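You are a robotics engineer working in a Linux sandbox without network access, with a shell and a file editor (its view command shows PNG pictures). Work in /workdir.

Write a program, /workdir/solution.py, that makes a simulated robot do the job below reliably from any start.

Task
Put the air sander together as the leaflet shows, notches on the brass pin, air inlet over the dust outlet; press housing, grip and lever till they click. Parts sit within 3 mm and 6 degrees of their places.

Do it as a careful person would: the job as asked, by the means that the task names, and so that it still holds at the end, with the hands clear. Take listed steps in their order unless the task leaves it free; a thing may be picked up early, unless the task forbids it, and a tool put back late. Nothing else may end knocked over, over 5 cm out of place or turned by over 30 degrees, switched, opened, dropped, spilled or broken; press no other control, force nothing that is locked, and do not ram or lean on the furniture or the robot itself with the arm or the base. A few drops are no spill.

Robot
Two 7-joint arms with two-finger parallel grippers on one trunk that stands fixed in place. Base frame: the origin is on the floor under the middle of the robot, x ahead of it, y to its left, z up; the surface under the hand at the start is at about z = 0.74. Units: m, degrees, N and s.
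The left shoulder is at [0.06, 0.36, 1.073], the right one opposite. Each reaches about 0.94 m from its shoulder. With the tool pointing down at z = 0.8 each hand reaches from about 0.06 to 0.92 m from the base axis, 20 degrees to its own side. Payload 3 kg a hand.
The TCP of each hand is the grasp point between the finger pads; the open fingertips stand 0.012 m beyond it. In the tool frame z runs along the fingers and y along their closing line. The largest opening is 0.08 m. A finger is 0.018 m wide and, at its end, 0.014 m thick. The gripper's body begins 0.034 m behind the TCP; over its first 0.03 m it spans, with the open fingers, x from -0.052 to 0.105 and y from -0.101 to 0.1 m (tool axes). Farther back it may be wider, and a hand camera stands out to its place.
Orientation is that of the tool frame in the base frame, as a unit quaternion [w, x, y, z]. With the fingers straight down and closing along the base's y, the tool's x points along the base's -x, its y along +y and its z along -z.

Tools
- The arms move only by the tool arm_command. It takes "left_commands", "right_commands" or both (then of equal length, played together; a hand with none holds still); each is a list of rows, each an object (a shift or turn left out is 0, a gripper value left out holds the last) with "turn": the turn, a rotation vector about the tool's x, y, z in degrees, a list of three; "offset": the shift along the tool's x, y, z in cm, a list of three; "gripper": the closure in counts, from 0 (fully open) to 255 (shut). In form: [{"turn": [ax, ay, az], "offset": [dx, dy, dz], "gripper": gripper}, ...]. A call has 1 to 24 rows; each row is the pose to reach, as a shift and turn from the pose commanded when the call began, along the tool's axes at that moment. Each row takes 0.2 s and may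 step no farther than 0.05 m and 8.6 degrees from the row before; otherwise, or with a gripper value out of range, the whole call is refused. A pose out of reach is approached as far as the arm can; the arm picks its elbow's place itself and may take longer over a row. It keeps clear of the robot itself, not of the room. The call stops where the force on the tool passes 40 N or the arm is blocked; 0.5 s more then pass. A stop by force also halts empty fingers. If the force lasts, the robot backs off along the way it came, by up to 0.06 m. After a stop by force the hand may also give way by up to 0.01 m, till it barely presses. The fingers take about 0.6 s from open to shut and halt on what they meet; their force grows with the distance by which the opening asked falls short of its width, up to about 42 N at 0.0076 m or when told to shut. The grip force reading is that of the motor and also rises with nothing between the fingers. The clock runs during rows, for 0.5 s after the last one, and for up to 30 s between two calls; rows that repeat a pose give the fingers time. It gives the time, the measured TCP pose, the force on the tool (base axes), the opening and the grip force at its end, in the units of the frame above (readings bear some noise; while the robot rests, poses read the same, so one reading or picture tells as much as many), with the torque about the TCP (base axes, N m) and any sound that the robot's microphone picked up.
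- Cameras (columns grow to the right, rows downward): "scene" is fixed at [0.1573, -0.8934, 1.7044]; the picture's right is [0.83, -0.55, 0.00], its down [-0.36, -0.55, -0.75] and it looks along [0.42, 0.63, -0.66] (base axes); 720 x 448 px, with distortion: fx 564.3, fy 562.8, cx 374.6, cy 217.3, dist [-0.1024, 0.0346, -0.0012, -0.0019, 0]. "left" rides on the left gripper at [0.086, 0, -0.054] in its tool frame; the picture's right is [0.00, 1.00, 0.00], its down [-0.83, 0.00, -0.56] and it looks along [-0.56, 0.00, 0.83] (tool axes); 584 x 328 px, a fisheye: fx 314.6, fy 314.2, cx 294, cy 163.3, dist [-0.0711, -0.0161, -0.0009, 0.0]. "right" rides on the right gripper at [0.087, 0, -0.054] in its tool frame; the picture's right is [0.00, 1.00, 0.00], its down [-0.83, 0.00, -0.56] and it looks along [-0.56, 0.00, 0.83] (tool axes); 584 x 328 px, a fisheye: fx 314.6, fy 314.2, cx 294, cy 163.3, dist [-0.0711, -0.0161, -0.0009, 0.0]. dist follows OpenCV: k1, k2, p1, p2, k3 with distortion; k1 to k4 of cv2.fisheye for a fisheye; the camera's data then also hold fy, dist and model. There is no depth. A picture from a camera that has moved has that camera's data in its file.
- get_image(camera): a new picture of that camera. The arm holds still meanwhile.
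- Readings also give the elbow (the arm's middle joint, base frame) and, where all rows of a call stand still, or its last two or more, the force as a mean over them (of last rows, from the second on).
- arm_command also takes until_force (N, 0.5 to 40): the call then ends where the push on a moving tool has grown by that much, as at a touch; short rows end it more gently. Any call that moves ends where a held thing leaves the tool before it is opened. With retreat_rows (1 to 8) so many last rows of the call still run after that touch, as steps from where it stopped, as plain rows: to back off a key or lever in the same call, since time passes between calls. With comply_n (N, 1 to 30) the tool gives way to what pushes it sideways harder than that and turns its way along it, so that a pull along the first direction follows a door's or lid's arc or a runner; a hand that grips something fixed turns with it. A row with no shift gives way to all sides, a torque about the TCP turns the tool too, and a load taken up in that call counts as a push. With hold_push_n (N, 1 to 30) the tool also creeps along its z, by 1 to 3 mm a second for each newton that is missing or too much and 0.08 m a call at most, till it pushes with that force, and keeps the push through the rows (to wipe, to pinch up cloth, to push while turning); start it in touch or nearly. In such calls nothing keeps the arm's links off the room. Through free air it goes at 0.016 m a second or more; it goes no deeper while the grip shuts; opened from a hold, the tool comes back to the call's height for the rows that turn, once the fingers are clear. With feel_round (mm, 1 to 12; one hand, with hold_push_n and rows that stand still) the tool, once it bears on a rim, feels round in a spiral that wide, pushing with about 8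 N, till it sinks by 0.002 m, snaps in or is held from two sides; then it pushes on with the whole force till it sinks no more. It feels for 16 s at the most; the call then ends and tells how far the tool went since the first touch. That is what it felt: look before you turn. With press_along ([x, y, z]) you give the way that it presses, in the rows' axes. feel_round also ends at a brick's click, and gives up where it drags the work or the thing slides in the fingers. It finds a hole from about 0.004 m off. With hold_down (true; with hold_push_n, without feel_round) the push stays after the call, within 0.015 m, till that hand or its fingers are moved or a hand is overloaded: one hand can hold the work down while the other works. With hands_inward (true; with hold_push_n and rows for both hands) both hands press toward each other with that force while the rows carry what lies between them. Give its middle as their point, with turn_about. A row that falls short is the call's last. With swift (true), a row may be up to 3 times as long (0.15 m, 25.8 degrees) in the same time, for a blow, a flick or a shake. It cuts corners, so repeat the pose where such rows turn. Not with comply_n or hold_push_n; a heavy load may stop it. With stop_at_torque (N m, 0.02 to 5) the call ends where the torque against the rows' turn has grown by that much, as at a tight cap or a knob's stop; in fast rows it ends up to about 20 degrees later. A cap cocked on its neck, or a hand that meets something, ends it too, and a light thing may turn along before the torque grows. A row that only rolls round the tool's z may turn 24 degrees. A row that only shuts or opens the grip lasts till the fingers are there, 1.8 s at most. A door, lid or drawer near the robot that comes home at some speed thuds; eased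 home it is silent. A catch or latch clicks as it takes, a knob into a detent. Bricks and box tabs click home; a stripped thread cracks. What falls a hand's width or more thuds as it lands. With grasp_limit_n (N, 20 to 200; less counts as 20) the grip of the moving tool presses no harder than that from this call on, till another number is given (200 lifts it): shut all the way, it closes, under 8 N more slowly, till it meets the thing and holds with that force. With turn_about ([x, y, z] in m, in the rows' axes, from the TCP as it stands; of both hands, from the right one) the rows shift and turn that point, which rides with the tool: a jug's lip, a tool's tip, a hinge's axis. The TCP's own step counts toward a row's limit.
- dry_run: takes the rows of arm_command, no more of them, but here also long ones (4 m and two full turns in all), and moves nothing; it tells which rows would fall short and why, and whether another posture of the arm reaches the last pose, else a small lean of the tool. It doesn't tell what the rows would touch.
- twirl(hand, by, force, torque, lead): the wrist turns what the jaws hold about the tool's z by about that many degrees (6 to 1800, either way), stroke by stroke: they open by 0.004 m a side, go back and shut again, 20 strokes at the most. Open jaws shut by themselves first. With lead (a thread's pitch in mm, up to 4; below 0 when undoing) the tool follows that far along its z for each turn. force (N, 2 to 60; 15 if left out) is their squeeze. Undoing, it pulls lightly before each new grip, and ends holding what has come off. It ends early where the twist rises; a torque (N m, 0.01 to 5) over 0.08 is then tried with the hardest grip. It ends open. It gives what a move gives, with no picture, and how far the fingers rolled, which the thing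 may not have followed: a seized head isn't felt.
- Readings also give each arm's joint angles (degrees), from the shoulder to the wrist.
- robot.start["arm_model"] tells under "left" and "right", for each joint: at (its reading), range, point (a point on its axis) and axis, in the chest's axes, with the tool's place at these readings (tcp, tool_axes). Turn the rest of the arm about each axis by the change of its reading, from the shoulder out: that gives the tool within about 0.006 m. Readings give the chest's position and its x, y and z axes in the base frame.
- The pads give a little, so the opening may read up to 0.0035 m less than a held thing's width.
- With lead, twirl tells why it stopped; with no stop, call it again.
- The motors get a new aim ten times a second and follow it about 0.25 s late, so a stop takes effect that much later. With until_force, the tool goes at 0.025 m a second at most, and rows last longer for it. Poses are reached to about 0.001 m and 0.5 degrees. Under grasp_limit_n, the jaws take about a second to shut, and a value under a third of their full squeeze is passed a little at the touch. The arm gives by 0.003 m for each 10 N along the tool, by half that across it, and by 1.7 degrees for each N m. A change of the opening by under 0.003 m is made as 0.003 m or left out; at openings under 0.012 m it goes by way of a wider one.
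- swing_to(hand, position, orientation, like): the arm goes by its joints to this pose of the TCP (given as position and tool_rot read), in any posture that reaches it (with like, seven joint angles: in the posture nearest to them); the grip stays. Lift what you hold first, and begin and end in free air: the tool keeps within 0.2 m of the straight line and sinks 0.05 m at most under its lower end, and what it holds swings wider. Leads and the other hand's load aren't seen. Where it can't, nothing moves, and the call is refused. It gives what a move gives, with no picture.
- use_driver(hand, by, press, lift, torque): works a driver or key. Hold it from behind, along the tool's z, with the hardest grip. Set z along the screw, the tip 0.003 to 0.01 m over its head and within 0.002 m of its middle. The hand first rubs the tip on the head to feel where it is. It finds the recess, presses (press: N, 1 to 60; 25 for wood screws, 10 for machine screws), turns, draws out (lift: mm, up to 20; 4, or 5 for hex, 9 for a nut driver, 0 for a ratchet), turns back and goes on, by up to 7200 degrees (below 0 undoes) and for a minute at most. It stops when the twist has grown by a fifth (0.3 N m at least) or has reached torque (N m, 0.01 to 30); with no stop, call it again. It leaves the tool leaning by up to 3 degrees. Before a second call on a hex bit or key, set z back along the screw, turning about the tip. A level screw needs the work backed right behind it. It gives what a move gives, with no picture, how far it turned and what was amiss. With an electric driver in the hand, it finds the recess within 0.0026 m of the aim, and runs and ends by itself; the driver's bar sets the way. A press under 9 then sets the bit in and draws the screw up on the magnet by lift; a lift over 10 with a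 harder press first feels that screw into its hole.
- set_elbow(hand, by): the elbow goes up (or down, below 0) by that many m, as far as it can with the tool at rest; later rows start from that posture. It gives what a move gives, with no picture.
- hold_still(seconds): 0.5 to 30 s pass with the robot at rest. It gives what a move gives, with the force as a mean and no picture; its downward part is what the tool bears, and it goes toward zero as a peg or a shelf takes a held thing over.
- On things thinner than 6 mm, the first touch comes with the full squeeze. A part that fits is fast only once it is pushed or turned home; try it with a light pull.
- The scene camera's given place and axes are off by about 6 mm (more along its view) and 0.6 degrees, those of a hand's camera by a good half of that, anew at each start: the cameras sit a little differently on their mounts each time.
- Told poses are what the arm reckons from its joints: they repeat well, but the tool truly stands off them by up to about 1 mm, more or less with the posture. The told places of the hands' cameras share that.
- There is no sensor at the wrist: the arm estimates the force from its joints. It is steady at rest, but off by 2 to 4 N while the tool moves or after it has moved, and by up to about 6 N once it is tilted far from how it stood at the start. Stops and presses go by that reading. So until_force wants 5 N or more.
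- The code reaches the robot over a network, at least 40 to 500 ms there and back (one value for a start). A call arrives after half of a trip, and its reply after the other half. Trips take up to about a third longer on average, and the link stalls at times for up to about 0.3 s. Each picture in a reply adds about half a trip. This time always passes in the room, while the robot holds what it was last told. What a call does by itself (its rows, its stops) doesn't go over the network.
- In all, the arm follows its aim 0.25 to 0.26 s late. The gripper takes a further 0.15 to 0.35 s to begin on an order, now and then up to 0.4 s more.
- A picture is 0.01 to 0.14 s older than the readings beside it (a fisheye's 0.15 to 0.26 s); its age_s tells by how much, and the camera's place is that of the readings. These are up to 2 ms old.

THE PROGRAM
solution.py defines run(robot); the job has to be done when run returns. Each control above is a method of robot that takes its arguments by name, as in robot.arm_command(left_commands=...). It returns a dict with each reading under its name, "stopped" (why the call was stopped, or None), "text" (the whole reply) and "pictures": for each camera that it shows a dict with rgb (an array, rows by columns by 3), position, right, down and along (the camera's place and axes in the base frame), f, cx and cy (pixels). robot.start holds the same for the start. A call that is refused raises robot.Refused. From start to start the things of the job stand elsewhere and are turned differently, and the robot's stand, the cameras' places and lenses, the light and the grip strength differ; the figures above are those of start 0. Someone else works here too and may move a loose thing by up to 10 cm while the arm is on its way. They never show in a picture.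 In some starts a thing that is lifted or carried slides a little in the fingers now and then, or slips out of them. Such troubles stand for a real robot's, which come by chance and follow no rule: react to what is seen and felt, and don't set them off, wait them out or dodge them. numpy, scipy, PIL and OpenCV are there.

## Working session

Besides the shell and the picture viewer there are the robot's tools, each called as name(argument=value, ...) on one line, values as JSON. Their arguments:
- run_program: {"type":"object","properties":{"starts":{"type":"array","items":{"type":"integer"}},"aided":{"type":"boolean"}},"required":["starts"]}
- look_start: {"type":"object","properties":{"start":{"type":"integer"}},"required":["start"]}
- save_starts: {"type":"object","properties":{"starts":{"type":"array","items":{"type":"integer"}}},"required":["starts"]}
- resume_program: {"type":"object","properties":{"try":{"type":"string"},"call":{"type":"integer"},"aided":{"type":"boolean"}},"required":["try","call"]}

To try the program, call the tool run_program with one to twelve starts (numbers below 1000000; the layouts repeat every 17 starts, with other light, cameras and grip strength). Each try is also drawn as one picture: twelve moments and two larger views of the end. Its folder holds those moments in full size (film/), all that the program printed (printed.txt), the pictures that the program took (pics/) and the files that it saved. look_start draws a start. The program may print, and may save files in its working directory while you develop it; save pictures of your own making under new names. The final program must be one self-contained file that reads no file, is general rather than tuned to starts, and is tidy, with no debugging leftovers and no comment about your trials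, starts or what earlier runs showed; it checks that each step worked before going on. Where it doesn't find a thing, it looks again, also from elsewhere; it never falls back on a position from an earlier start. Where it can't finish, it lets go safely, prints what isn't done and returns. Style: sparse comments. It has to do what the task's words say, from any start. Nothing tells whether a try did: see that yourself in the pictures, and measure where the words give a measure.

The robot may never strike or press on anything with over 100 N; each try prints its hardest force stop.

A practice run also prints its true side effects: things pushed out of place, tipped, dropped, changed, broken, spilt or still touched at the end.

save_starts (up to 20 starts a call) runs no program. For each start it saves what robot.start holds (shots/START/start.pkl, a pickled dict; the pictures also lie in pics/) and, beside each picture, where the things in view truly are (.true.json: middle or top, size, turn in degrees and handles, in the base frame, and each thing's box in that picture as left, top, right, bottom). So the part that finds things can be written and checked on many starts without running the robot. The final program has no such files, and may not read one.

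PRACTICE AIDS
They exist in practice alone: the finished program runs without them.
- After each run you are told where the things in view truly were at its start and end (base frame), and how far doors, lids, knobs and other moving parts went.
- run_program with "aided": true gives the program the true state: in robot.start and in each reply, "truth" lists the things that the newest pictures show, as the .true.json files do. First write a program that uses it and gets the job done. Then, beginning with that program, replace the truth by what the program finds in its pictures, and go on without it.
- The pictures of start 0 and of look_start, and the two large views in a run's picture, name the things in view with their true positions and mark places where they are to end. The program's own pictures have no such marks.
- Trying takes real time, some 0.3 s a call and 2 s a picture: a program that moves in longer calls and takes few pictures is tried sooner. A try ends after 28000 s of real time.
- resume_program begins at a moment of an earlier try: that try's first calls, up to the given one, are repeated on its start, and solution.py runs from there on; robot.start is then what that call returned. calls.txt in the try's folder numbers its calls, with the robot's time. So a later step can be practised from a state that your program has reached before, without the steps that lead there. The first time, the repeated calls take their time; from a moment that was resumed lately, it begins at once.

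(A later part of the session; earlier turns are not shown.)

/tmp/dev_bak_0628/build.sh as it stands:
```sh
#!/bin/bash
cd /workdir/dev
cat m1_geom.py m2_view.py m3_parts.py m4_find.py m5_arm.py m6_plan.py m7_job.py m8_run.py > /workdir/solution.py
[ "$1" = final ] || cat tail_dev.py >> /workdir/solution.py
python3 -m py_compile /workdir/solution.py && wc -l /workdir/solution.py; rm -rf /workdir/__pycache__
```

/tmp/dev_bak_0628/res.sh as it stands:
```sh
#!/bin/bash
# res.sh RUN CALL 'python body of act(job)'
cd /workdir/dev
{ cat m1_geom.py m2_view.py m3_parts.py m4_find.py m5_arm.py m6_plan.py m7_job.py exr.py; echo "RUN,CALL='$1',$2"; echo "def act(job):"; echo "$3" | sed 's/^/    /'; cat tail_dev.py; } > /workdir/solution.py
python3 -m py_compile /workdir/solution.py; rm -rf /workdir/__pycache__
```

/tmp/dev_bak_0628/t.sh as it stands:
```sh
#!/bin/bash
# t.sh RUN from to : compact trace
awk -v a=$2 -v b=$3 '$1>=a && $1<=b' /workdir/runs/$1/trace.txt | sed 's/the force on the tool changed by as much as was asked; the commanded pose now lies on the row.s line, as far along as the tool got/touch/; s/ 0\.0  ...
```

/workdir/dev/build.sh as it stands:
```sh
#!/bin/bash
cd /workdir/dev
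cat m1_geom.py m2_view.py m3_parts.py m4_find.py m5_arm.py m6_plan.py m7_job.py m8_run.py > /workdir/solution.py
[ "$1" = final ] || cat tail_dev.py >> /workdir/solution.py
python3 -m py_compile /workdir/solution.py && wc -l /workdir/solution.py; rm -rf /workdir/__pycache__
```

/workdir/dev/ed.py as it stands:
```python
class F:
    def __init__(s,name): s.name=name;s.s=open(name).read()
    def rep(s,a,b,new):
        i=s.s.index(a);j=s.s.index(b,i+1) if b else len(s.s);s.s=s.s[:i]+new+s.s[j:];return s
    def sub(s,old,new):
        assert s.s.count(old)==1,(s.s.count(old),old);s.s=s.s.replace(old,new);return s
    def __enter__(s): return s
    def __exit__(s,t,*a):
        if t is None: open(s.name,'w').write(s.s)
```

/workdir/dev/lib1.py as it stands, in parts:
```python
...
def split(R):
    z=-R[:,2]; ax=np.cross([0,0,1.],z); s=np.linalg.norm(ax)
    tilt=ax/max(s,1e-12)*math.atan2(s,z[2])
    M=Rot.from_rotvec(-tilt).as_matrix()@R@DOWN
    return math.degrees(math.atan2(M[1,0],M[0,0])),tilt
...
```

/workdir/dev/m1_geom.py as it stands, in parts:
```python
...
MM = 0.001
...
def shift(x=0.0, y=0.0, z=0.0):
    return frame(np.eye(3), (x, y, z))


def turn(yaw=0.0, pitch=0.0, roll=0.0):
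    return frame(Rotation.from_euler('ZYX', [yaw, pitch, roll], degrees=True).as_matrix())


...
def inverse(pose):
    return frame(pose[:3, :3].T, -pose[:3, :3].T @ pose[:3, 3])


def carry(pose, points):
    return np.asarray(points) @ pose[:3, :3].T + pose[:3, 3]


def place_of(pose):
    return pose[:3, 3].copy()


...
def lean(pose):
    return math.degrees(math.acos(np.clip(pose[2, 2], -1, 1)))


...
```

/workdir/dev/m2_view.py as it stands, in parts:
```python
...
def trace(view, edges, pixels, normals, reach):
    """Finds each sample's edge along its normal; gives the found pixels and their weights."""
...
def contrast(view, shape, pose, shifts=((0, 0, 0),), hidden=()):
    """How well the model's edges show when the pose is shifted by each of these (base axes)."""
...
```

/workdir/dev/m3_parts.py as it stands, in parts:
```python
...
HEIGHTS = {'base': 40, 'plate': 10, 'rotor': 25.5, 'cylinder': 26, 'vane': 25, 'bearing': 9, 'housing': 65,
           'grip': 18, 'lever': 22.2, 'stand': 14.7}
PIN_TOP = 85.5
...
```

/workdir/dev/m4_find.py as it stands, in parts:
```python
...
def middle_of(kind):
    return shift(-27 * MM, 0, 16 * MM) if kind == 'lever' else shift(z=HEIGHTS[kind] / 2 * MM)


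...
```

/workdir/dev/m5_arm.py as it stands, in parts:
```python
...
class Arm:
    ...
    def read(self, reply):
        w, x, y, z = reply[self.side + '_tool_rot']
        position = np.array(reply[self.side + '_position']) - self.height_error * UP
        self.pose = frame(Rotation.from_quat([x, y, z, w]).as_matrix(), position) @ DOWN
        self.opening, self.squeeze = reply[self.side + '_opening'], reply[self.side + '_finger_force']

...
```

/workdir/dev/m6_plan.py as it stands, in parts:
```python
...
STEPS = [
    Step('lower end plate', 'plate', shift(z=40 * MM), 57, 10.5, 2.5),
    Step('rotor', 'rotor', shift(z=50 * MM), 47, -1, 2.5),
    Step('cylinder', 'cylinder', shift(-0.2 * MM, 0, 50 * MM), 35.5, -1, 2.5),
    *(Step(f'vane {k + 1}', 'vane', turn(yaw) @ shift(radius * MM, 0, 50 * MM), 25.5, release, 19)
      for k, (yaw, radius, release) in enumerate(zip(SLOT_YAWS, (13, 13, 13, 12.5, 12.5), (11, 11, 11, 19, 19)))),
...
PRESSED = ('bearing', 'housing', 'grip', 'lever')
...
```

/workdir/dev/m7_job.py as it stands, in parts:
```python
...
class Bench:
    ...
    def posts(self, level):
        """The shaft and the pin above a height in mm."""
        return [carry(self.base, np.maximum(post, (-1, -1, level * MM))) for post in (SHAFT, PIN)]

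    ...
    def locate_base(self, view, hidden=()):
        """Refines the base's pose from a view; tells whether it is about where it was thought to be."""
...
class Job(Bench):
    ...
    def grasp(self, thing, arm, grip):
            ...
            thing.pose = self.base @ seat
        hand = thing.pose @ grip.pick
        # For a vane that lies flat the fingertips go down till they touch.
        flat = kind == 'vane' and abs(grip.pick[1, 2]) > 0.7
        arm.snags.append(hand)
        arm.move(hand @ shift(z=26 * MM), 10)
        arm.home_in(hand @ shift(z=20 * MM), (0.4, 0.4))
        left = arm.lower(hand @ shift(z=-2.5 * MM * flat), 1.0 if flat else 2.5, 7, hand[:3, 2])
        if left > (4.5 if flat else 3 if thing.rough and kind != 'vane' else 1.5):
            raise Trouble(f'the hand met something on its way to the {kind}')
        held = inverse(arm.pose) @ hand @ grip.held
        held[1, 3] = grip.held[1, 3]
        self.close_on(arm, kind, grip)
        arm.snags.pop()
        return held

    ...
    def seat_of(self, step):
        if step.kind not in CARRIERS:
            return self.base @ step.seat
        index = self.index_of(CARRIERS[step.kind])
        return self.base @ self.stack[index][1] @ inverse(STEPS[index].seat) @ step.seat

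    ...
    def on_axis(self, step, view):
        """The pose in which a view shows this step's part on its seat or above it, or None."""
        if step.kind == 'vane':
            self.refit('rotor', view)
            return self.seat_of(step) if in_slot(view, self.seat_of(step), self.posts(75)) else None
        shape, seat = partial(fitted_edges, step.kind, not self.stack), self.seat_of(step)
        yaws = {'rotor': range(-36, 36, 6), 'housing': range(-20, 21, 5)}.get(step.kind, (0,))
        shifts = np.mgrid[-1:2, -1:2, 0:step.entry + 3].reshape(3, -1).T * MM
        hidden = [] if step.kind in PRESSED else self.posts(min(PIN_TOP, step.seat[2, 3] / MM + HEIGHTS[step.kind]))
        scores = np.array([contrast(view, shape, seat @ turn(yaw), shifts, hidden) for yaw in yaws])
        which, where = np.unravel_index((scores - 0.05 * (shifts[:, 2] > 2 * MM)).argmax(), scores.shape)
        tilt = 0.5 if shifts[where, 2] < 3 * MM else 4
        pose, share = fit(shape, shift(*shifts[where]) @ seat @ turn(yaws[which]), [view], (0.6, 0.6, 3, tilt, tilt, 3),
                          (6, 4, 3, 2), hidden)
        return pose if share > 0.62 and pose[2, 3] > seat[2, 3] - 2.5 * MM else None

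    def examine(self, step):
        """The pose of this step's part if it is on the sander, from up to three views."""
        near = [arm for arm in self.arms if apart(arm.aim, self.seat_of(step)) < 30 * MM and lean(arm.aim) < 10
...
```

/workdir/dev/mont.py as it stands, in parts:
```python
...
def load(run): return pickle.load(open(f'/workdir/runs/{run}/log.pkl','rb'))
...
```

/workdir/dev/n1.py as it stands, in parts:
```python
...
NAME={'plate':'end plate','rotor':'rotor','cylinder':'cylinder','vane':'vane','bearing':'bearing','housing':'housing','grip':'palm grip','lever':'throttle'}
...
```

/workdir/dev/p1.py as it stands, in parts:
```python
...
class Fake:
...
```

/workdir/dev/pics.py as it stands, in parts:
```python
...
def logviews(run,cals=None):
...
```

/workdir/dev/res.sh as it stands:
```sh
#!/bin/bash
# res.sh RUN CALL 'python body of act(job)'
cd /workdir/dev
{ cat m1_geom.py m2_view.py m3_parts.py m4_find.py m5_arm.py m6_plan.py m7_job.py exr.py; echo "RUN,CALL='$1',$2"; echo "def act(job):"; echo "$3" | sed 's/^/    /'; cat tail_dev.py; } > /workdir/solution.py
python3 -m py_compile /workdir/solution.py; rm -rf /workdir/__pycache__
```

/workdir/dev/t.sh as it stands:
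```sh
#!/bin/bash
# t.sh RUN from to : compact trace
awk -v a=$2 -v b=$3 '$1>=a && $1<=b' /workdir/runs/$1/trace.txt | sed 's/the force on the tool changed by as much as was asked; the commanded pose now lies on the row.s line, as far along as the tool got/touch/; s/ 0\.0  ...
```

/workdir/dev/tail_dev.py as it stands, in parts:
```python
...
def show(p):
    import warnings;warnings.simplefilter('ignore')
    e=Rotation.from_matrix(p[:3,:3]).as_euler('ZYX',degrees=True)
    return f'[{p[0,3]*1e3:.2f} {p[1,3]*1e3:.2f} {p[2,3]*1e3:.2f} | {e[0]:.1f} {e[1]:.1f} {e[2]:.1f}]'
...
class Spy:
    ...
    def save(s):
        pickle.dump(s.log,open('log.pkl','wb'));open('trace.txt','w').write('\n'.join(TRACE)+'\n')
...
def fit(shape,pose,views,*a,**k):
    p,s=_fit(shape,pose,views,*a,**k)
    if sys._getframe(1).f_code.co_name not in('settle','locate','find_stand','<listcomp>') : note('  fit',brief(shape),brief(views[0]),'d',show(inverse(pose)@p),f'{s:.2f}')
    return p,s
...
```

```bash
cd /workdir/dev; n=$(grep -n "advance bearing" ../runs/024_start61/trace.txt | head -1); echo $n; a=$(grep "advance bearing" ../runs/024_start61/trace.txt | head -1 | awk '{print $1}'); ./t.sh 024_start61 $a $((a+110)) | head -90
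```

```text
255: 372 > advance bearing
 372 fit base_edges view372 d [0.00 -0.02 0.00 | 0.1] 0.96
 372 fit fitted_edges view372 d [-0.48 -0.04 0.55 | -0.5 -0.2 0.0] 0.89
 372 = examine -> [486.26 78.34 816.55 | -162.7 -0.2 0.0]
 372 > advance bearing
 372 > inspect bearing[675.22 403.41 740.00 | 0.0]
 378 settle bearing -> ([675.45 401.12 740.00 | 0.0] 0.95)
 378 > pick bearing[675.45 401.12 740.00 | 0.0] left Grip([0.00 0.00 14.50 | -50.0] w22/43 c0.0 135)
 382 settle bearing -> ([674.63 401.13 740.00 | 0.0] 0.80)
 385 = lower 2.50 7 [ 0 0 1000] -> -0.03
 387 fit bearing_edges view387 d [0.58 -0.36 0.00 | 0.0 0.0 -0.0] 0.96
 388 > insert left bearing 135
 395 fit <lambda> view395 d [-1.05 -0.04 -3.05 | -0.0 0.1 -0.0] 0.92
 395 fit base_edges view395 d [0.04 0.34 0.00 | -0.0] 1.00
 395 = aim_point -> [485.88 77.83 826.00 | -27.2]
 398 = lower 1.00 13 -> 5.95
 400 > advance bearing
 400 > examine bearing
 401 fit base_edges view401 d [-0.11 -0.12 0.00 | -0.0] 1.00
 401 fit fitted_edges view401 d [-0.19 0.05 0.15 | -0.0 -0.9 -1.1] 0.42
 405 fit base_edges view405 d [0.03 0.23 0.00 | 0.0] 1.00
 405 fit fitted_edges view405 d [0.05 0.21 0.05 | -0.0 0.3 -3.1] 0.50
 415 fit base_edges view415 d [0.34 -0.80 0.00 | -0.1] 1.00
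 415 fit fitted_edges view415 d [-0.05 0.17 0.33 | -0.1 1.6 -2.8] 0.47
 415 > search bearing
 426 > follow_hunches bearing (view420 view423 view426)
 426 hunches bearing [[486, 77, 838]]
 426 > inspect bearing[486.29 81.79 837.65 | 0.0 0.0 90.0]
 434 > relocate bearing[486.29 81.79 837.65 | 0.0 0.0 90.0] (view430 view434)
 434 locate bearing -> ([485.23 75.86 832.06 | -139.6] 0.53)
 434 = relocate -> False
 438 > relocate bearing[486.29 81.79 837.65 | 0.0 0.0 90.0] (view434 view438)
 438 locate bearing -> ([485.66 76.28 831.14 | 38.7] 0.54)
 438 = relocate -> False
 438 > inspect bearing[486.79 74.12 851.00 | -162.2 0.0 90.0]
 445 > relocate bearing[486.79 74.12 851.00 | -162.2 0.0 90.0] (view442 view445)
 445 locate bearing -> ([485.68 78.27 831.29 | -177.6 -1.9 -17.5] 0.71)
 445 = relocate -> True
 445 = follow_hunches -> True
 445 > inspect bearing[485.68 78.27 831.29 | -177.6 -1.9 -17.5]
 452 > relocate bearing[485.68 78.27 831.29 | -177.6 -1.9 -17.5] (view448 view452)
 452 locate bearing -> ([485.43 75.89 831.55 | -12.0] 0.50)
 452 = relocate -> False
 456 > relocate bearing[485.68 78.27 831.29 | -177.6 -1.9 -17.5] (view452 view456)
 456 locate bearing -> ([485.90 75.94 830.98 | 31.7] 0.58)
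 456 = relocate -> False
 456 > search bearing
 467 > follow_hunches bearing (view461 view464 view467)
 467 hunches bearing [[486, 78, 837]]
 467 = follow_hunches -> False
 467 > survey 
```

```bash
cd /workdir/dev; cat at.py; for c in 395 401 405 415 430 445; do python3 at.py 024_start61 486,78,836 5 $c; cp a.png b$c.png; done; python3 - <<'EOF'
from PIL import Image
ims=[Image.open(f'/workdir/dev/b{c}.png') for c in (395,401,405,415,430,445)]
w,h=ims[0].size
o=Image.new('RGB',(3*w,2*h))
for i,m in enumerate(ims): o.paste(m,((i%3)*w,(i//3)*h))
o.save('/workdir/dev/a.png');print(o.size)
import pickle
L=pickle.load(open('/workdir/runs/024_start61/log.pkl','rb'))
for l in L:
    if l['kind']=='pic' and l['n'] in (387,395,401,405,415,430):
        print(l['n'],[(t['centre'],t['tilt'],t.get('foot_top_z')) for t in l['truth'] if 'bearing' in t['name']])
EOF
rm b*.png
```

```text
# at.py RUN x,y,z ZOOM calls : crops centred on a place
from pics import *
run=sys.argv[1];c=np.array([float(x) for x in sys.argv[2].split(',')])*MM;z=float(sys.argv[3]);V=logviews(run)
vs=[V[min(V,key=lambda k:abs(k-int(n)))] for n in sys.argv[4].split(',')]
sheet([crop(v,z,(380,300),v.project(c[None])[0]) for v in vs],min(4,len(vs)))
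(1140, 600)
387 [([0.675, 0.401, 0.745], 0, [0.74, 0.749])]
395 [([0.485, 0.079, 0.883], 0, [0.878, 0.887])]
401 [([0.486, 0.077, 0.836], 20, [0.827, 0.845])]
405 [([0.486, 0.077, 0.836], 20, [0.827, 0.845])]
415 [([0.486, 0.077, 0.836], 20, [0.827, 0.845])]
430 [([0.486, 0.077, 0.836], 20, [0.827, 0.845])]
```

View /workdir/dev/a.png

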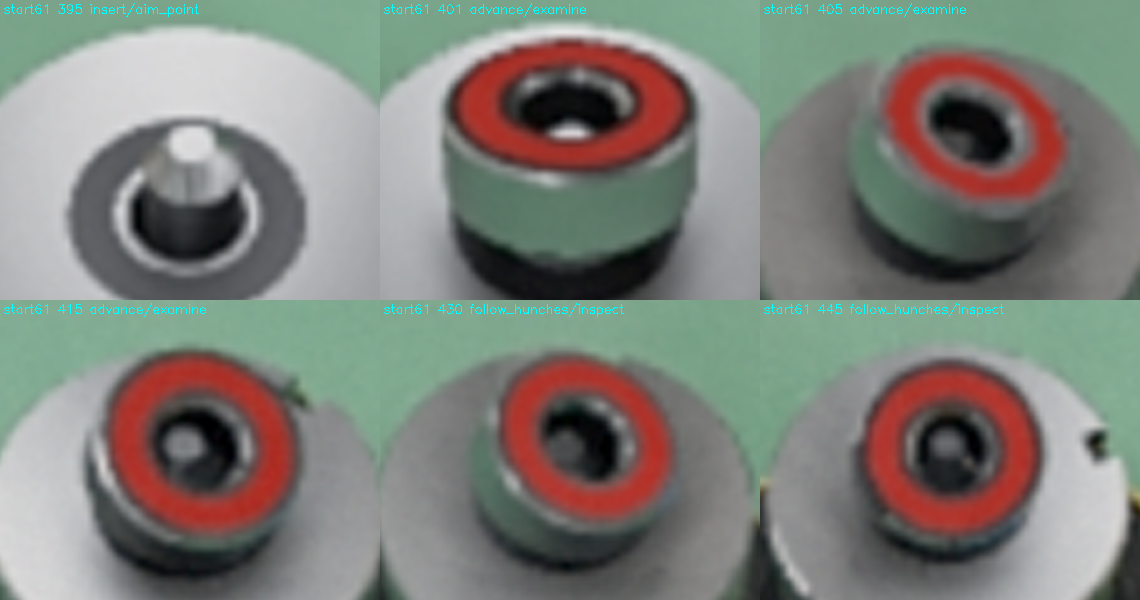

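```bash
cd /workdir/dev; cat > e2.py <<'EOF'
from ed import F
with F('m7_job.py') as f:
    f.rep("        yaws = {'rotor': range(-36, 36, 6)","        return pose if share > 0.62",'''        yaws = {'rotor': range(-36, 36, 6), 'housing': range(-20, 21, 5)}.get(step.kind, (0,))
        turns = [turn(yaw) for yaw in yaws]
        if step.kind == 'bearing':
            turns += [turn(yaw, tilt) @ turn(-yaw) for tilt in (12, 24) for yaw in range(0, 360, 30)]
        shifts = np.mgrid[-1:2, -1:2, 0:step.entry + 3].reshape(3, -1).T * MM
        hidden = [] if step.kind in PRESSED else self.posts(min(PIN_TOP, step.seat[2, 3] / MM + HEIGHTS[step.kind]))
        scores = np.array([contrast(view, shape, seat @ way, shifts, hidden) - lean(way) / 400 for way in turns])
        which, where = np.unravel_index((scores - 0.05 * (shifts[:, 2] > 2 * MM)).argmax(), scores.shape)
        tilt = 0.5 if shifts[where, 2] < 3 * MM else 4
        pose, share = fit(shape, shift(*shifts[where]) @ seat @ turns[which], [view], (0.6, 0.6, 3, tilt, tilt, 3),
                          (6, 4, 3, 2), hidden)
''')
EOF
python3 e2.py; cat p1.py | head -12; cat > ob.py <<'EOF'
from n1 import *
run=sys.argv[1];V=logviews(run)
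for v in V.values():
    if 'examine' in v.tag and len(v.stack)==9:
        J=Job(Fake());J.base=v.base;J.stack=v.stack;J.locate_base(v)
        p=J.on_axis(STEPS[9],v);print(run,v.n,None if p is None else show(inverse(J.seat_of(STEPS[9]))@p),[(t['centre'][2],t['tilt']) for t in v.truth if 'bearing' in t['name']])
EOF
./build.sh; for r in 024_start61 024_start60 024_start52 024_start53 023_start20 023_start22; do python3 ob.py $r; done
```

```text
from sv import *
import time
class Fake:
    start=pickle.load(open('/workdir/shots/0/start.pkl','rb'))
def world(s):
    V,tr=survey_of(s);W=true_poses(tr);J=Job(Fake())
    for a in J.arms: a.aim=RESTS[a.side]
    t=[t for t in tr if t['name']=='vane stand'][0];J.stand=on_table('stand',t['centre'][:2],t['yaw'])
    J.base=W['base'][0];J.loose=[Thing(k,on_table(k,p[:2,3],heading(p))) for k,v in W.items() if k not in('base','vane') for p in v]+[Thing('vane',p) for p in J.pockets()];J.map_bench(V)
    return J
class Done(Exception): pass
if __name__=='__main__':
2342 /workdir/solution.py
024_start61 401 None [(0.836, 20)]
024_start61 405 [-0.79 1.01 3.81 | 0.1 -0.5 -13.7] [(0.836, 20)]
024_start61 415 [-1.31 -0.26 2.68 | -0.0 0.0 -12.0] [(0.836, 20)]
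024_start61 580 [0.29 0.75 4.98 | -0.1 0.7 -12.4] [(0.836, 20)]
024_start61 584 None [(0.836, 20)]
024_start61 588 [0.20 0.84 4.97 | 0.2 -0.7 -12.8] [(0.836, 20)]
024_start60 405 [0.04 0.04 4.61 | 0.0 0.9 -0.0] [(0.835, 0)]
024_start52 392 [0.93 0.12 5.31 | -0.0 -1.5 0.2] [(0.835, 0)]
024_start53 405 [-0.10 0.11 4.91 | 0.0 -1.2 -0.1] [(0.835, 1)]
023_start20 594 [1.39 -0.04 3.25 | 0.0 0.5 0.9] [(0.835, 1)]
023_start22 657 [0.02 0.08 4.71 | -0.0 0.8 -0.8] [(0.835, 1)]
```

```bash
cd /workdir/dev; for r in 51 54 56; do echo == $r; grep -n "X advance" ../runs/024_start$r/trace.txt | cut -c1-120; done; a=$(grep "does not go on" ../runs/024_start54/trace.txt | head -1 | awk '{print $1}'); ./t.sh 024_start54 $((a-62)) $((a+50)) | head -70
```

```text
== 51
79: 153  X advance Trouble('the fingers missed the cylinder')
249: 361  X advance Dropped('the vane has slipped out of the fingers')
== 54
93: 175  X advance Trouble('the cylinder does not go on')
353: 502  X advance Trouble('the grip is not where it was')
== 56
352: 483  X advance Trouble('the hand met something on its way to the lever')
 117 settle rotor -> ([484.89 319.49 740.00 | 31.6] 1.00)
 117 > pick rotor[484.89 319.49 740.00 | 31.6] left Grip([0.00 0.00 24.00 | -90.0] w33/54 c0.0 72)
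 121 settle rotor -> ([484.94 319.37 740.00 | 31.5] 1.00)
 124 = lower 2.50 7 [ 0 0 1000] -> -0.07
 126 fit rotor_edges view126 d [-0.03 -0.11 0.00 | 0.2] 0.89
 127 > insert left rotor 72
 133 fit <lambda> view133 d [-0.05 0.00 0.03 | -0.0 -0.1 0.0] 0.84
 133 fit base_edges view133 d [0.29 -0.12 0.00 | 0.0] 1.00
 133 = aim_point -> [498.86 105.06 790.00 | 22.8]
 138 = lower 1.50 13 -> 1.03
 140 > advance rotor
 140 > examine rotor
 141 fit base_edges view141 d [-0.21 0.02 0.00 | 0.0] 1.00
 141 fit fitted_edges view141 d [0.14 0.12 -0.13 | 0.3 0.1 -0.0] 0.99
 141 = examine -> [498.92 105.21 789.87 | -48.9 0.1 -0.0]
 141 > advance cylinder
 141 > inspect cylinder[642.79 42.92 740.00 | 99.0]
 145 settle cylinder -> ([645.86 43.85 740.00 | 98.3] 0.84)
 145 notch view145 -> ([645.86 43.85 740.00 | 98.3] 1.00)
 145 > pick cylinder[645.86 43.85 740.00 | 98.3] left Grip([0.00 0.00 24.00 | -130.0] w47/68 c3.9 0)
 149 settle cylinder -> ([645.67 44.68 740.00 | 98.2] 0.83)
 152 = lower 2.50 7 [ 0 0 1000] -> 0.33
 154 fit cylinder_edges view154 d [-0.33 -0.57 -0.00 | -0.1] 0.82
 155 > insert left cylinder 0
 160 fit <lambda> view160 d [-1.44 0.02 -2.91 | -1.0 -0.5 0.0] 0.66
 160 fit base_edges view160 d [0.23 -0.37 0.00 | 0.1] 1.00
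 160 = aim_point -> [498.47 104.96 790.00 | -49.1]
 165 = lower 1.50 13 -> 9.10
 168 fit <lambda> view168 d [0.69 0.01 -5.19 | -0.3 -1.5 0.0] 0.67
 168 fit base_edges view168 d [-1.29 -0.64 0.00 | 1.4] 1.00
 168 = aim_point -> [497.14 105.52 790.00 | -47.7]
 174 = lower 1.50 13 -> 3.94
 175 X insert Trouble('the cylinder does not go on')
 175 X advance Trouble('the cylinder does not go on')
 175 > put_aside left
 180 = lower 1.00 6 -> 7.08
 182 > advance cylinder
 182 > examine cylinder
 187 fit base_edges view187 d [-2.28 -0.14 0.00 | 1.3] 1.00
 187 fit fitted_edges view187 d [-0.01 -0.01 -0.20 | -0.0 -0.4 0.9] 0.05
 191 fit base_edges view191 d [0.32 -0.25 0.00 | 0.2] 1.00
 191 fit fitted_edges view191 d [0.04 0.01 1.40 | 1.6 0.9 -0.7] 0.15
 195 fit base_edges view195 d [0.22 0.10 0.00 | 0.2] 1.00
 195 fit fitted_edges view195 d [-0.00 -0.02 0.36 | -0.0 0.0 0.9] 0.07
 195 > inspect cylinder[488.31 331.66 740.00 | 83.4]
 200 settle cylinder -> ([489.34 329.77 740.00 | 83.0] 0.88)
 200 notch view200 -> ([489.34 329.77 740.00 | 83.0] 1.43)
 200 > pick cylinder[489.34 329.77 740.00 | 83.0] left Grip([0.00 0.00 24.00 | -30.0] w47/68 c1.6 0)
 204 settle cylinder -> ([489.19 329.60 740.00 | 82.8] 0.93)
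 207 = lower 2.50 7 [ 0 0 1000] -> 0.43
 209 fit cylinder_edges view209 d [0.30 -0.11 0.00 | 0.1] 0.95
 210 > insert left cylinder 0
 216 fit <lambda> view216 d [0.10 0.01 -0.03 | -0.1 -0.0 -0.0] 0.79
 216 fit base_edges view216 d [-0.15 0.40 0.00 | -0.0] 0.99
 216 = aim_point -> [495.94 107.00 790.00 | -46.1]
 220 = lower 1.50 13 -> 0.87
 222 > advance cylinder
 222 > examine cylinder
 223 fit base_edges view223 d [0.05 -0.30 0.00 | -0.1] 0.99
 223 fit fitted_edges view223 d [0.01 -0.10 -0.13 | -0.4 0.1 0.0] 0.88
 223 = examine -> [495.70 107.68 789.87 | -46.5 0.1 0.0]
 223 > advance vane 1
 223 > inspect vane[753.43 -132.75 746.30 | 90.4]
```

```bash
cd /workdir/dev; sed -i 's/for tilt in (12, 24) for yaw/for tilt in (10, 20) for yaw/; s/tilt = 0.5 if shifts\[where, 2\] < 3 \* MM else 4/tilt = 0.5 if shifts[where, 2] < 3 * MM and lean(turns[which]) < 1 else 4/' m7_job.py; ./build.sh; python3 ob.py 024_start61; ./t.sh 024_start51 138 185 | head -32; echo; ./t.sh 024_start56 470 530 | head -40
```

```text
2342 /workdir/solution.py
024_start61 401 None [(0.836, 20)]
024_start61 405 [-0.15 -0.19 5.03 | -0.0 0.1 -19.6] [(0.836, 20)]
024_start61 415 [-1.33 -0.28 2.88 | -0.2 1.1 -12.5] [(0.836, 20)]
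024_start61 580 [-0.64 0.97 3.69 | -0.1 0.8 -10.3] [(0.836, 20)]
024_start61 584 None [(0.836, 20)]
024_start61 588 [0.24 0.91 4.82 | 0.1 -0.6 -11.6] [(0.836, 20)]
 138 fit base_edges view138 d [-0.12 0.04 0.00 | 0.0] 0.99
 138 fit fitted_edges view138 d [0.08 0.02 -0.16 | 0.3 0.1 -0.0] 1.00
 138 = examine -> [657.69 -39.64 789.84 | -99.1 0.1 -0.0]
 138 > advance cylinder
 138 > inspect cylinder[653.25 228.26 740.00 | -79.7]
 143 settle cylinder -> ([652.99 229.94 740.00 | -79.4] 0.89)
 143 notch view143 -> ([652.99 229.94 740.00 | -79.4] 1.37)
 143 > pick cylinder[652.99 229.94 740.00 | -79.4] left Grip([0.00 0.00 24.00 | 0.0] w47/68 c0.1 0)
 147 settle cylinder -> ([653.62 230.46 740.00 | -78.7] 0.90)
 151 = lower 2.50 7 [ 0 0 1000] -> 0.42
 153 X pick Trouble('the fingers missed the cylinder')
 153 X advance Trouble('the fingers missed the cylinder')
 153 > advance cylinder
 153 > inspect cylinder[653.62 230.46 740.00 | -78.7]
 158 > inspect cylinder[681.13 298.36 740.00 | -85.7]
 162 settle cylinder -> ([681.06 298.73 740.00 | -83.8] 0.97)
 162 notch view162 -> ([681.06 298.73 740.00 | -83.8] 1.42)
 162 > pick cylinder[681.06 298.73 740.00 | -83.8] left Grip([0.00 0.00 24.00 | 0.0] w47/68 c0.1 0)
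 166 settle cylinder -> ([681.63 299.02 740.00 | -82.4] 0.92)
 169 = lower 2.50 7 [ 0 0 1000] -> 0.22
 171 fit cylinder_edges view171 d [0.13 0.11 -0.00 | 0.2] 0.97
 172 > insert left cylinder 0
 179 fit <lambda> view179 d [0.03 0.02 -0.01 | -0.1 -0.1 -0.0] 0.83
 179 fit base_edges view179 d [0.24 -0.21 0.00 | 0.0] 1.00
 179 = aim_point -> [657.47 -39.56 790.00 | -99.4]
 184 = lower 1.50 13 -> 0.79

 470 = lower 1.00 18 -> 17.07
 471 ! stopped in row 15 (left hand): touch heard: snap
 471 = lower 1.00 28 -> 15.77
 472 > advance lever
 472 > inspect lever[634.41 11.41 742.20 | -104.4 -14.0 0.0]
 476 settle lever -> ([633.40 16.05 742.20 | -104.4 -14.0 0.0] 0.97)
 476 > make_way lever[633.40 16.05 742.20 | -104.4 -14.0 0.0] lever
 476 > pick lever[633.40 16.05 742.20 | -104.4 -14.0 0.0] left Grip([-51.22 -0.00 24.39 | 0.0 -10.0 0.0] w24/42 c3.0 0)
 480 settle lever -> ([632.77 16.56 742.20 | -104.6 -14.0 0.0] 0.98)
 483 = lower 2.50 7 [102 394 914] -> 1.52
 483 X pick Trouble('the hand met something on its way to the lever')
 483 X make_way Trouble('the hand met something on its way to the lever')
 483 X advance Trouble('the hand met something on its way to the lever')
 483 > advance lever
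 483 > inspect lever[632.77 16.56 742.20 | -104.6 -14.0 0.0]
 488 settle lever -> ([633.18 16.07 742.20 | -104.3 -14.0 0.0] 0.99)
 488 > make_way lever[633.18 16.07 742.20 | -104.3 -14.0 0.0] lever
 488 > pick lever[633.18 16.07 742.20 | -104.3 -14.0 0.0] left Grip([-49.76 -0.00 24.50 | 0.0 2.0 0.0] w24/42 c3.1 0)
 492 settle lever -> ([632.88 15.82 742.20 | -104.6 -14.0 0.0] 0.95)
 495 = lower 2.50 7 [ 52 201 978] -> 0.18
 497 fit lever_edges view497 d [0.25 -0.29 0.00 | -0.0] 0.90
 498 > put_aside left
 503 = lower 1.00 6 -> 3.22
 505 > advance lever
 505 > inspect lever[700.96 190.95 742.20 | -45.1 -14.0 0.0]
 514 > relocate lever[700.96 190.95 742.20 | -45.1 -14.0 0.0] (view510 view514)
 514 locate lever -> ([700.40 190.99 742.17 | -45.6 -14.0 0.0] 0.86)
 514 = relocate -> True
 514 settle lever -> ([700.79 190.63 741.72 | -45.3 -14.0 0.0] 0.95)
 514 > pick lever[700.79 190.63 741.72 | -45.3 -14.0 0.0] left Grip([-4.00 0.00 24.50 | 0.0] w20/42 c2.0 0)
 518 settle lever -> ([701.19 189.58 741.72 | -46.0 -14.0 -0.0] 0.83)
 521 = lower 2.50 7 [-168 174 970] -> 0.49
 523 fit lever_edges view523 d [-1.12 0.36 0.00 | -0.1] 0.70
 524 > insert left lever 0
 530 fit <lambda> view530 d [-0.61 -0.38 1.06 | 0.0 0.6 -0.0] 0.74
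 530 fit base_edges view530 d [0.41 0.08 0.00 | -0.0] 1.00
 530 fit housing_edges view530 d [0.25 0.61 0.00 | 0.4] 0.62
 530 = aim_point -> [515.34 10.95 840.50 | -84.2]
```

```bash
cd /workdir/dev; cat > e3.py <<'EOF'
from ed import F
with F('m7_job.py') as f:
    f.sub("if left > (4.5 if flat else 3 if thing.rough and kind != 'vane' else 1.5):","if left > (4.5 if flat else 1.5 if kind == 'vane' else 3):")
EOF
python3 e3.py; grep -n "^ *40[01]\b" ../runs/024_start61/calls.txt | cut -c1-150; ./res.sh 024_start61 400 'job.last_seen=place_of(job.base);job.brought=True;job.jams=0
try: print(job.advance(STEPS[9]))
except Trouble as t: print(t)
print(show(job.examine(STEPS[9])))
finish(job,11)'
```

```text
400:400 629.2 s arm_command
401:401 629.3 s get_image
```

resume_program(try="024_start61", call=400, aided=true)

```text
start 61: the program ran to its end; ended at 854 s after 128 calls; force stops 0; side effects: none; picture: runs/025_start61/film.png
truly, at the start (base frame, m): sander base middle [0.474, 0.075, 0.788], turned -162.0 degrees; end plate middle [0.522, 0.235, 0.745], turned 128.0 degrees; end plate middle [0.634, 0.304, 0.745], turned 8.0 degrees; motor cylinder middle [0.72, 0.318, 0.753], turned -93.0 degrees; slotted rotor middle [0.395, 0.372, 0.753], turned 9.0 degrees; rotor vane middle [0.679, -0.028, 0.759], turned -85.0 degrees; rotor vane middle [0.683, -0.068, 0.759], turned -85.0 degrees; rotor vane middle [0.687, -0.108, 0.759], turned -85.0 degrees; rotor vane middle [0.69, -0.148, 0.759], turned -85.0 degrees; rotor vane middle [0.694, -0.188, 0.759], turned -85.0 degrees; ball bearing middle [0.675, 0.401, 0.744], turned -149.0 degrees; sander housing middle [0.682, 0.1, 0.774], turned -100.0 degrees; palm grip middle [0.549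, 0.425, 0.749], turned 107.0 degrees; throttle lever middle [0.669, -0.279, 0.746], turned 80.0 degrees; lever rest middle [0.6, -0.235, 0.747], turned -90.0 degrees; vane stand middle [0.687, -0.108, 0.747], turned -85.0 degrees
truly, at the end (base frame, m): sander base middle [0.475, 0.074, 0.788], turned -162.0 degrees; sander housing middle [0.458, 0.07, 0.814], turned -163.0 degrees; palm grip middle [0.549, 0.425, 0.749], turned 107.0 degrees; throttle lever middle [0.669, -0.279, 0.746], turned 80.0 degrees; vane stand middle [0.687, -0.108, 0.748], turned -85.0 degrees; lever rest middle [0.6, -0.235, 0.747], turned -90.0 degrees; leaflet middle [0.863, 0.056, 0.873], turned -97.0 degrees
True
[486.05 77.58 826.25 | -162.1 0.0 0.0]
the housing has slipped out of the fingers
stack 11
calls 528 clock 853.8
```

```bash
cd /workdir/dev; cat > sl.py <<'EOF'
from n1 import *
run=sys.argv[1]
T=open(f'../runs/{run}/trace.txt').read().split('\n');ev=[]
for l in T:
    m=re.match(r'\s*(\d+)\s+fit <lambda> view(\d+) d \[(\S+) (\S+) (\S+) \| (.*)\] (\S+)',l)
    if m and max(abs(float(m[k])) for k in (3,5))>1.2: ev.append(m)
if ev:
    V=logviews(run);L={l['n']:l for l in pickle.load(open(f'../runs/{run}/log.pkl','rb')) if l['kind']=='pic'}
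    for m in ev:
        v=V[int(m[2])];ld=L[v.n]['load']
        if not ld: continue
        kind,held=ld
        def rel(v):
            c=[(t,np.array(t['centre'])) for t in v.truth if NAME[kind] in t['name'] and 'stand' not in t['name'] and 'rest' not in t['name'] and not(kind=='rotor' and 'vane' in t['name'])]
            if not c: return None,None
            t,c=min(c,key=lambda e:np.linalg.norm(e[1]-place_of(v.hand)))
            return carry(inverse(v.hand),c)*1e3,t['tilt']
        now,tilt=rel(v)
        prev=[x for x in V.values() if x.n<v.n and x.tag.endswith('pick')]
        was=rel(prev[-1])[0] if prev and kind!='vane' else place_of(held@middle_of(kind))*1e3
        print(run[4:],m[2],kind,'est',m[3],m[4],m[5],'|',m[6],m[7],'true',None if now is None or was is None else np.round(now-was,1),'tilt',tilt)
EOF
for r in ../runs/024_* ../runs/023_* ../runs/020_* ../runs/018_* ../runs/017_* ../runs/015_* ../runs/012_* ../runs/011_*; do python3 sl.py $(basename $r) 2>/dev/null; done
```

```text
start51 131 rotor est -0.37 0.02 -2.38 | 0.0 -0.9 0.1 0.84 true [ 0.5 -0.4 -2.8] tilt 1
start51 212 vane est -1.29 -0.09 0.00 | 0.0 0.0 0.0 1.00 true [ 0.5  0.5 -1.9] tilt 0
start54 160 cylinder est -1.44 0.02 -2.91 | -1.0 -0.5 0.0 0.66 true [ 0.6 -0.2 -5.3] tilt 1
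start54 168 cylinder est 0.69 0.01 -5.19 | -0.3 -1.5 0.0 0.67 true [  1.9   0.6 -11.4] tilt 0
start54 478 housing est -1.28 0.00 -0.24 | -0.1 1.2 0.0 0.93 true [-0.4 -0.8 -2.1] tilt 4
start56 200 vane est 1.31 -0.00 -0.00 | 0.0 0.0 0.0 1.00 true [0.9 0.6 1.4] tilt 0
start57 258 vane est -2.38 0.12 0.00 | 0.0 0.0 0.0 1.00 true [-0.1 -0.9 -2.1] tilt 1
start57 399 vane est 1.32 -0.18 -0.00 | 0.0 0.0 0.0 1.00 true [ 0.9  0.4 -0.4] tilt 0
start59 378 vane est -2.03 0.05 0.00 | 0.0 0.0 0.0 1.00 true [-0.1  0.2 -2.5] tilt 0
start61 395 bearing est -1.05 -0.04 -3.05 | -0.0 0.1 -0.0 0.92 true [-0.8 -0.8 -4.2] tilt 0
start17 1210 housing est 0.74 0.00 -1.39 | -0.4 0.2 -0.1 0.89 true [ 1.3 -0.7 -0.3] tilt 0
start20 183 cylinder est -1.24 0.02 1.58 | -1.6 -1.3 0.0 0.70 true [-1.   0.7 -0.6] tilt 0
start20 507 vane est -1.37 -0.22 0.00 | 0.0 0.0 0.0 1.00 true [ 0.1  0.  -1.3] tilt 0
start21 875 grip est -0.15 0.02 -1.27 | -0.1 0.0 0.0 0.97 true [ 0.2  0.4 -0.9] tilt 0
start21 979 lever est -0.33 0.03 -1.22 | 0.0 -2.3 -0.0 0.70 true [-4.2 -0.5 -2.3] tilt 5
start22 384 vane est -1.63 0.09 0.00 | 0.0 0.0 0.0 0.54 true [-0.7 -0.1 -1. ] tilt 0
start24 243 cylinder est -1.15 -0.04 1.45 | -0.2 -1.1 -0.0 0.64 true [-0.1 -0.6  0.4] tilt 0
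start27 248 cylinder est -1.38 -0.01 -1.62 | -0.1 0.5 0.0 0.05 true [-2.  -0.2 -9.2] tilt 5
start27 703 housing est 0.68 -0.02 -1.89 | 0.0 -0.3 0.0 0.99 true [-0.9  0.2 -0.2] tilt 0
start27 1065 lever est 1.68 -0.01 0.75 | 0.0 -0.6 0.0 0.97 true [ 3.2 -0.4 -0.9] tilt 2
start28 539 vane est -1.59 -0.07 0.00 | 0.0 0.0 0.0 1.00 true [-0.2  0.5 -1. ] tilt 180
start28 997 lever est -0.91 -0.12 -2.31 | -0.0 -1.8 0.0 0.94 true [-4.  -0.8 -0.7] tilt 2
start15 408 vane est -1.30 0.13 -0.00 | 0.0 0.0 0.0 1.00 true [ 0.8  0.1 -2.2] tilt 0
start16 295 vane est -1.99 -0.02 0.00 | 0.0 0.0 0.0 1.00 true [-0.1  0.5 -1. ] tilt 0
start7 364 vane est 1.84 0.11 0.00 | 0.0 0.0 0.0 1.00 true [ 0.3 -0.   1.9] tilt 179
start8 428 vane est 2.02 -0.10 0.00 | 0.0 0.0 0.0 1.00 true [2.2 0.1 1.4] tilt 180
start9 118 plate est 1.53 0.03 -0.73 | -2.7 0.4 -0.0 0.92 true [ 1.4  0.7 -0.3] tilt 1
start10 143 rotor est -1.40 -0.02 -0.38 | 0.1 -1.7 0.0 0.71 true [-2.2 -0.3 -0.4] tilt 2
start10 140 rotor est -1.86 -0.02 -0.42 | -0.0 -2.1 0.0 0.74 true [-2.   0.5 -0.1] tilt 3
start10 174 cylinder est 0.93 -0.04 -3.60 | -0.8 -1.8 -0.0 0.90 true [ 1.3 -0.5 -3.5] tilt 1
start10 1316 grip est -1.62 0.01 -0.79 | 0.0 -0.5 0.0 0.22 true [-0.9 -0.2 -6.8] tilt 10
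start10 1380 grip est -2.12 -0.02 -1.58 | 0.0 -0.0 0.0 1.00 true [-0.7 -0.2 -3.5] tilt 1
start10 1389 grip est 2.00 -0.00 2.02 | 0.0 0.8 -0.0 0.57 true [-0.9 -0.4 -4. ] tilt 11
start10 1431 grip est -2.95 -0.01 -2.58 | 0.0 -0.7 0.0 0.97 true [-0.6  0.  -6. ] tilt 0
start10 1437 grip est 2.25 -0.00 2.08 | 0.0 0.7 0.0 0.58 true [-0.7  0.1 -5.3] tilt 14
start10 1443 grip est -1.34 -0.01 -0.88 | 0.0 0.1 0.0 0.71 true [-0.2 -0.2 -5.3] tilt 6
start10 1468 grip est 1.22 -0.00 1.33 | 0.0 0.6 -0.0 0.52 true [-0.2  0.4 -4. ] tilt 12
start11 144 rotor est -2.03 0.03 -1.64 | -0.7 -2.4 0.0 0.75 true [-2.6  0.  -1.1] tilt 4
start11 251 vane est -1.25 -0.08 0.00 | 0.0 0.0 0.0 1.00 true [ 0.6 -0.  -2. ] tilt 0
start13 523 vane est -1.48 0.06 0.00 | 0.0 0.0 0.0 0.86 true [ 0.1  1.  -2. ] tilt 0
start3 223 cylinder est -1.51 -0.00 1.91 | -0.1 -1.4 -0.0 0.69 true [-0.   0.1  0.2] tilt 0
start3 229 cylinder est 0.68 -0.05 -1.42 | 0.0 -6.0 -0.0 0.69 true [ 0.5 -0.9 -0.4] tilt 7
start3 251 cylinder est -2.39 0.01 -0.35 | 1.2 -2.7 -0.0 0.15 true [ 2.1 -0.6  0.4] tilt 13
start3 260 cylinder est -2.29 0.01 -0.63 | 1.7 -2.2 -0.0 0.12 true [ 2.2 -0.3  0.2] tilt 13
start3 267 cylinder est -3.19 -0.02 -1.60 | 0.3 -0.5 0.0 0.17 true [2.9 0.2 0.9] tilt 17
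start3 276 cylinder est -3.06 -0.03 -1.50 | 0.4 -0.4 0.0 0.13 true [ 2.4 -0.3  0.5] tilt 17
start3 483 vane est -2.10 0.26 -0.00 | 0.0 0.0 0.0 1.00 true [-0.9 -1.  -2.3] tilt 0
start3 542 vane est -1.96 0.18 0.00 | 0.0 0.0 0.0 1.00 true [-1.  -0.2 -3. ] tilt 0
start7 503 vane est -1.29 0.20 -0.00 | 0.0 0.0 0.0 1.00 true [-0.1  0.6 -1. ] tilt 0
start7 960 grip est -1.28 0.07 1.18 | -0.0 0.5 0.0 0.63 true [ 0.2 -0.3  0.8] tilt 1
start7 1048 grip est -1.43 0.02 -0.65 | 0.1 0.4 -0.0 1.00 true [-0.2 -0.  -2.7] tilt 2
start7 1415 grip est -1.41 0.00 -0.80 | -0.0 0.3 0.0 0.66 true [-0.2 -0.7 -5.6] tilt 9
start7 1457 grip est -2.76 -0.01 -2.58 | -0.1 -0.9 0.0 0.91 true [ 0.3  0.7 -6.2] tilt 0
start7 1466 grip est 2.28 0.00 2.17 | -0.0 0.8 -0.0 0.48 true [-0.2  0.3 -5.7] tilt 15
start7 1475 grip est -1.71 0.02 -1.03 | -0.0 0.2 0.0 0.79 true [-0.4 -0.2 -4.7] tilt 4
start7 1485 grip est 1.54 0.00 1.68 | -0.0 0.7 -0.0 0.55 true [-0.1 -0.2 -4.3] tilt 12
start7 1494 grip est -1.32 0.01 -0.79 | -0.0 0.3 -0.0 0.73 true [-0.1  0.7 -3.7] tilt 5
start7 1639 grip est -2.47 0.01 -1.62 | -0.1 0.2 -0.0 0.88 true [-0.5 -0.4 -6.1] tilt 4
start7 1648 grip est 1.90 0.01 2.03 | -0.0 0.8 -0.0 0.48 true [-0.3 -0.3 -5. ] tilt 14
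start7 1703 grip est -2.07 0.01 -0.98 | 0.0 0.5 0.0 1.00 true [-0.3 -0.  -3.7] tilt 1
start7 1716 grip est 0.67 0.00 1.27 | -0.0 1.0 0.0 0.67 true [-0.4  0.6 -3.9] tilt 6
start7 1759 grip est -3.47 -0.02 -3.11 | -0.1 -0.9 0.0 0.91 true [ 0.6 -0.  -7.8] tilt 0
start7 1765 grip est 1.97 0.00 1.86 | -0.0 0.7 0.0 0.55 true [-0.1 -0.  -7.3] tilt 14
start7 1773 grip est -1.21 0.01 -0.53 | -0.1 0.4 -0.0 0.73 true [ 0.6 -0.3 -7.8] tilt 7
start7 1781 grip est 1.24 0.00 1.34 | 0.0 0.6 -0.0 0.61 true [-0.1  0.1 -6.6] tilt 13
start9 373 vane est -1.29 0.01 -0.00 | 0.0 0.0 0.0 0.93 true [ 0.4 -0.7  0.1] tilt 0
start9 380 vane est 1.26 0.01 0.00 | 0.0 0.0 0.0 0.93 true [ 2.  -0.2  0.4] tilt 0
start9 473 vane est -1.27 -0.03 0.00 | 0.0 0.0 0.0 1.00 true [ 0.5 -0.1 -1.2] tilt 0
start9 756 vane est -1.43 -0.00 -0.00 | 0.0 0.0 0.0 1.00 true [ 0.4 -0.5  0.1] tilt 0
start9 763 vane est 1.34 0.01 0.00 | 0.0 0.0 0.0 1.00 true [ 1.4 -0.9 -0.1] tilt 0
start9 824 vane est -1.28 0.01 -0.00 | 0.0 0.0 0.0 0.75 true [-0.3 -1.  -0.5] tilt 0
start9 831 vane est -1.60 0.01 -0.00 | 0.0 0.0 0.0 1.00 true [-0.1 -0.3 -0.8] tilt 0
start1 182 cylinder est 2.73 -0.05 -4.22 | 1.5 3.1 -0.0 0.86 true [ 2.2 -0.5 -4.8] tilt 4
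start11 543 lever est -1.47 0.08 0.21 | -0.0 -0.6 -0.0 1.00 true [-1.9  0.3 -1.1] tilt 1
start11 630 lever est -3.56 0.02 1.40 | 0.0 -1.3 0.0 0.99 true [ 0.3  0.3 -0.7] tilt 0
start3 360 cylinder est -1.22 0.02 1.61 | -0.4 -1.2 0.0 0.69 true [ 0.  -0.1 -0.3] tilt 0
```

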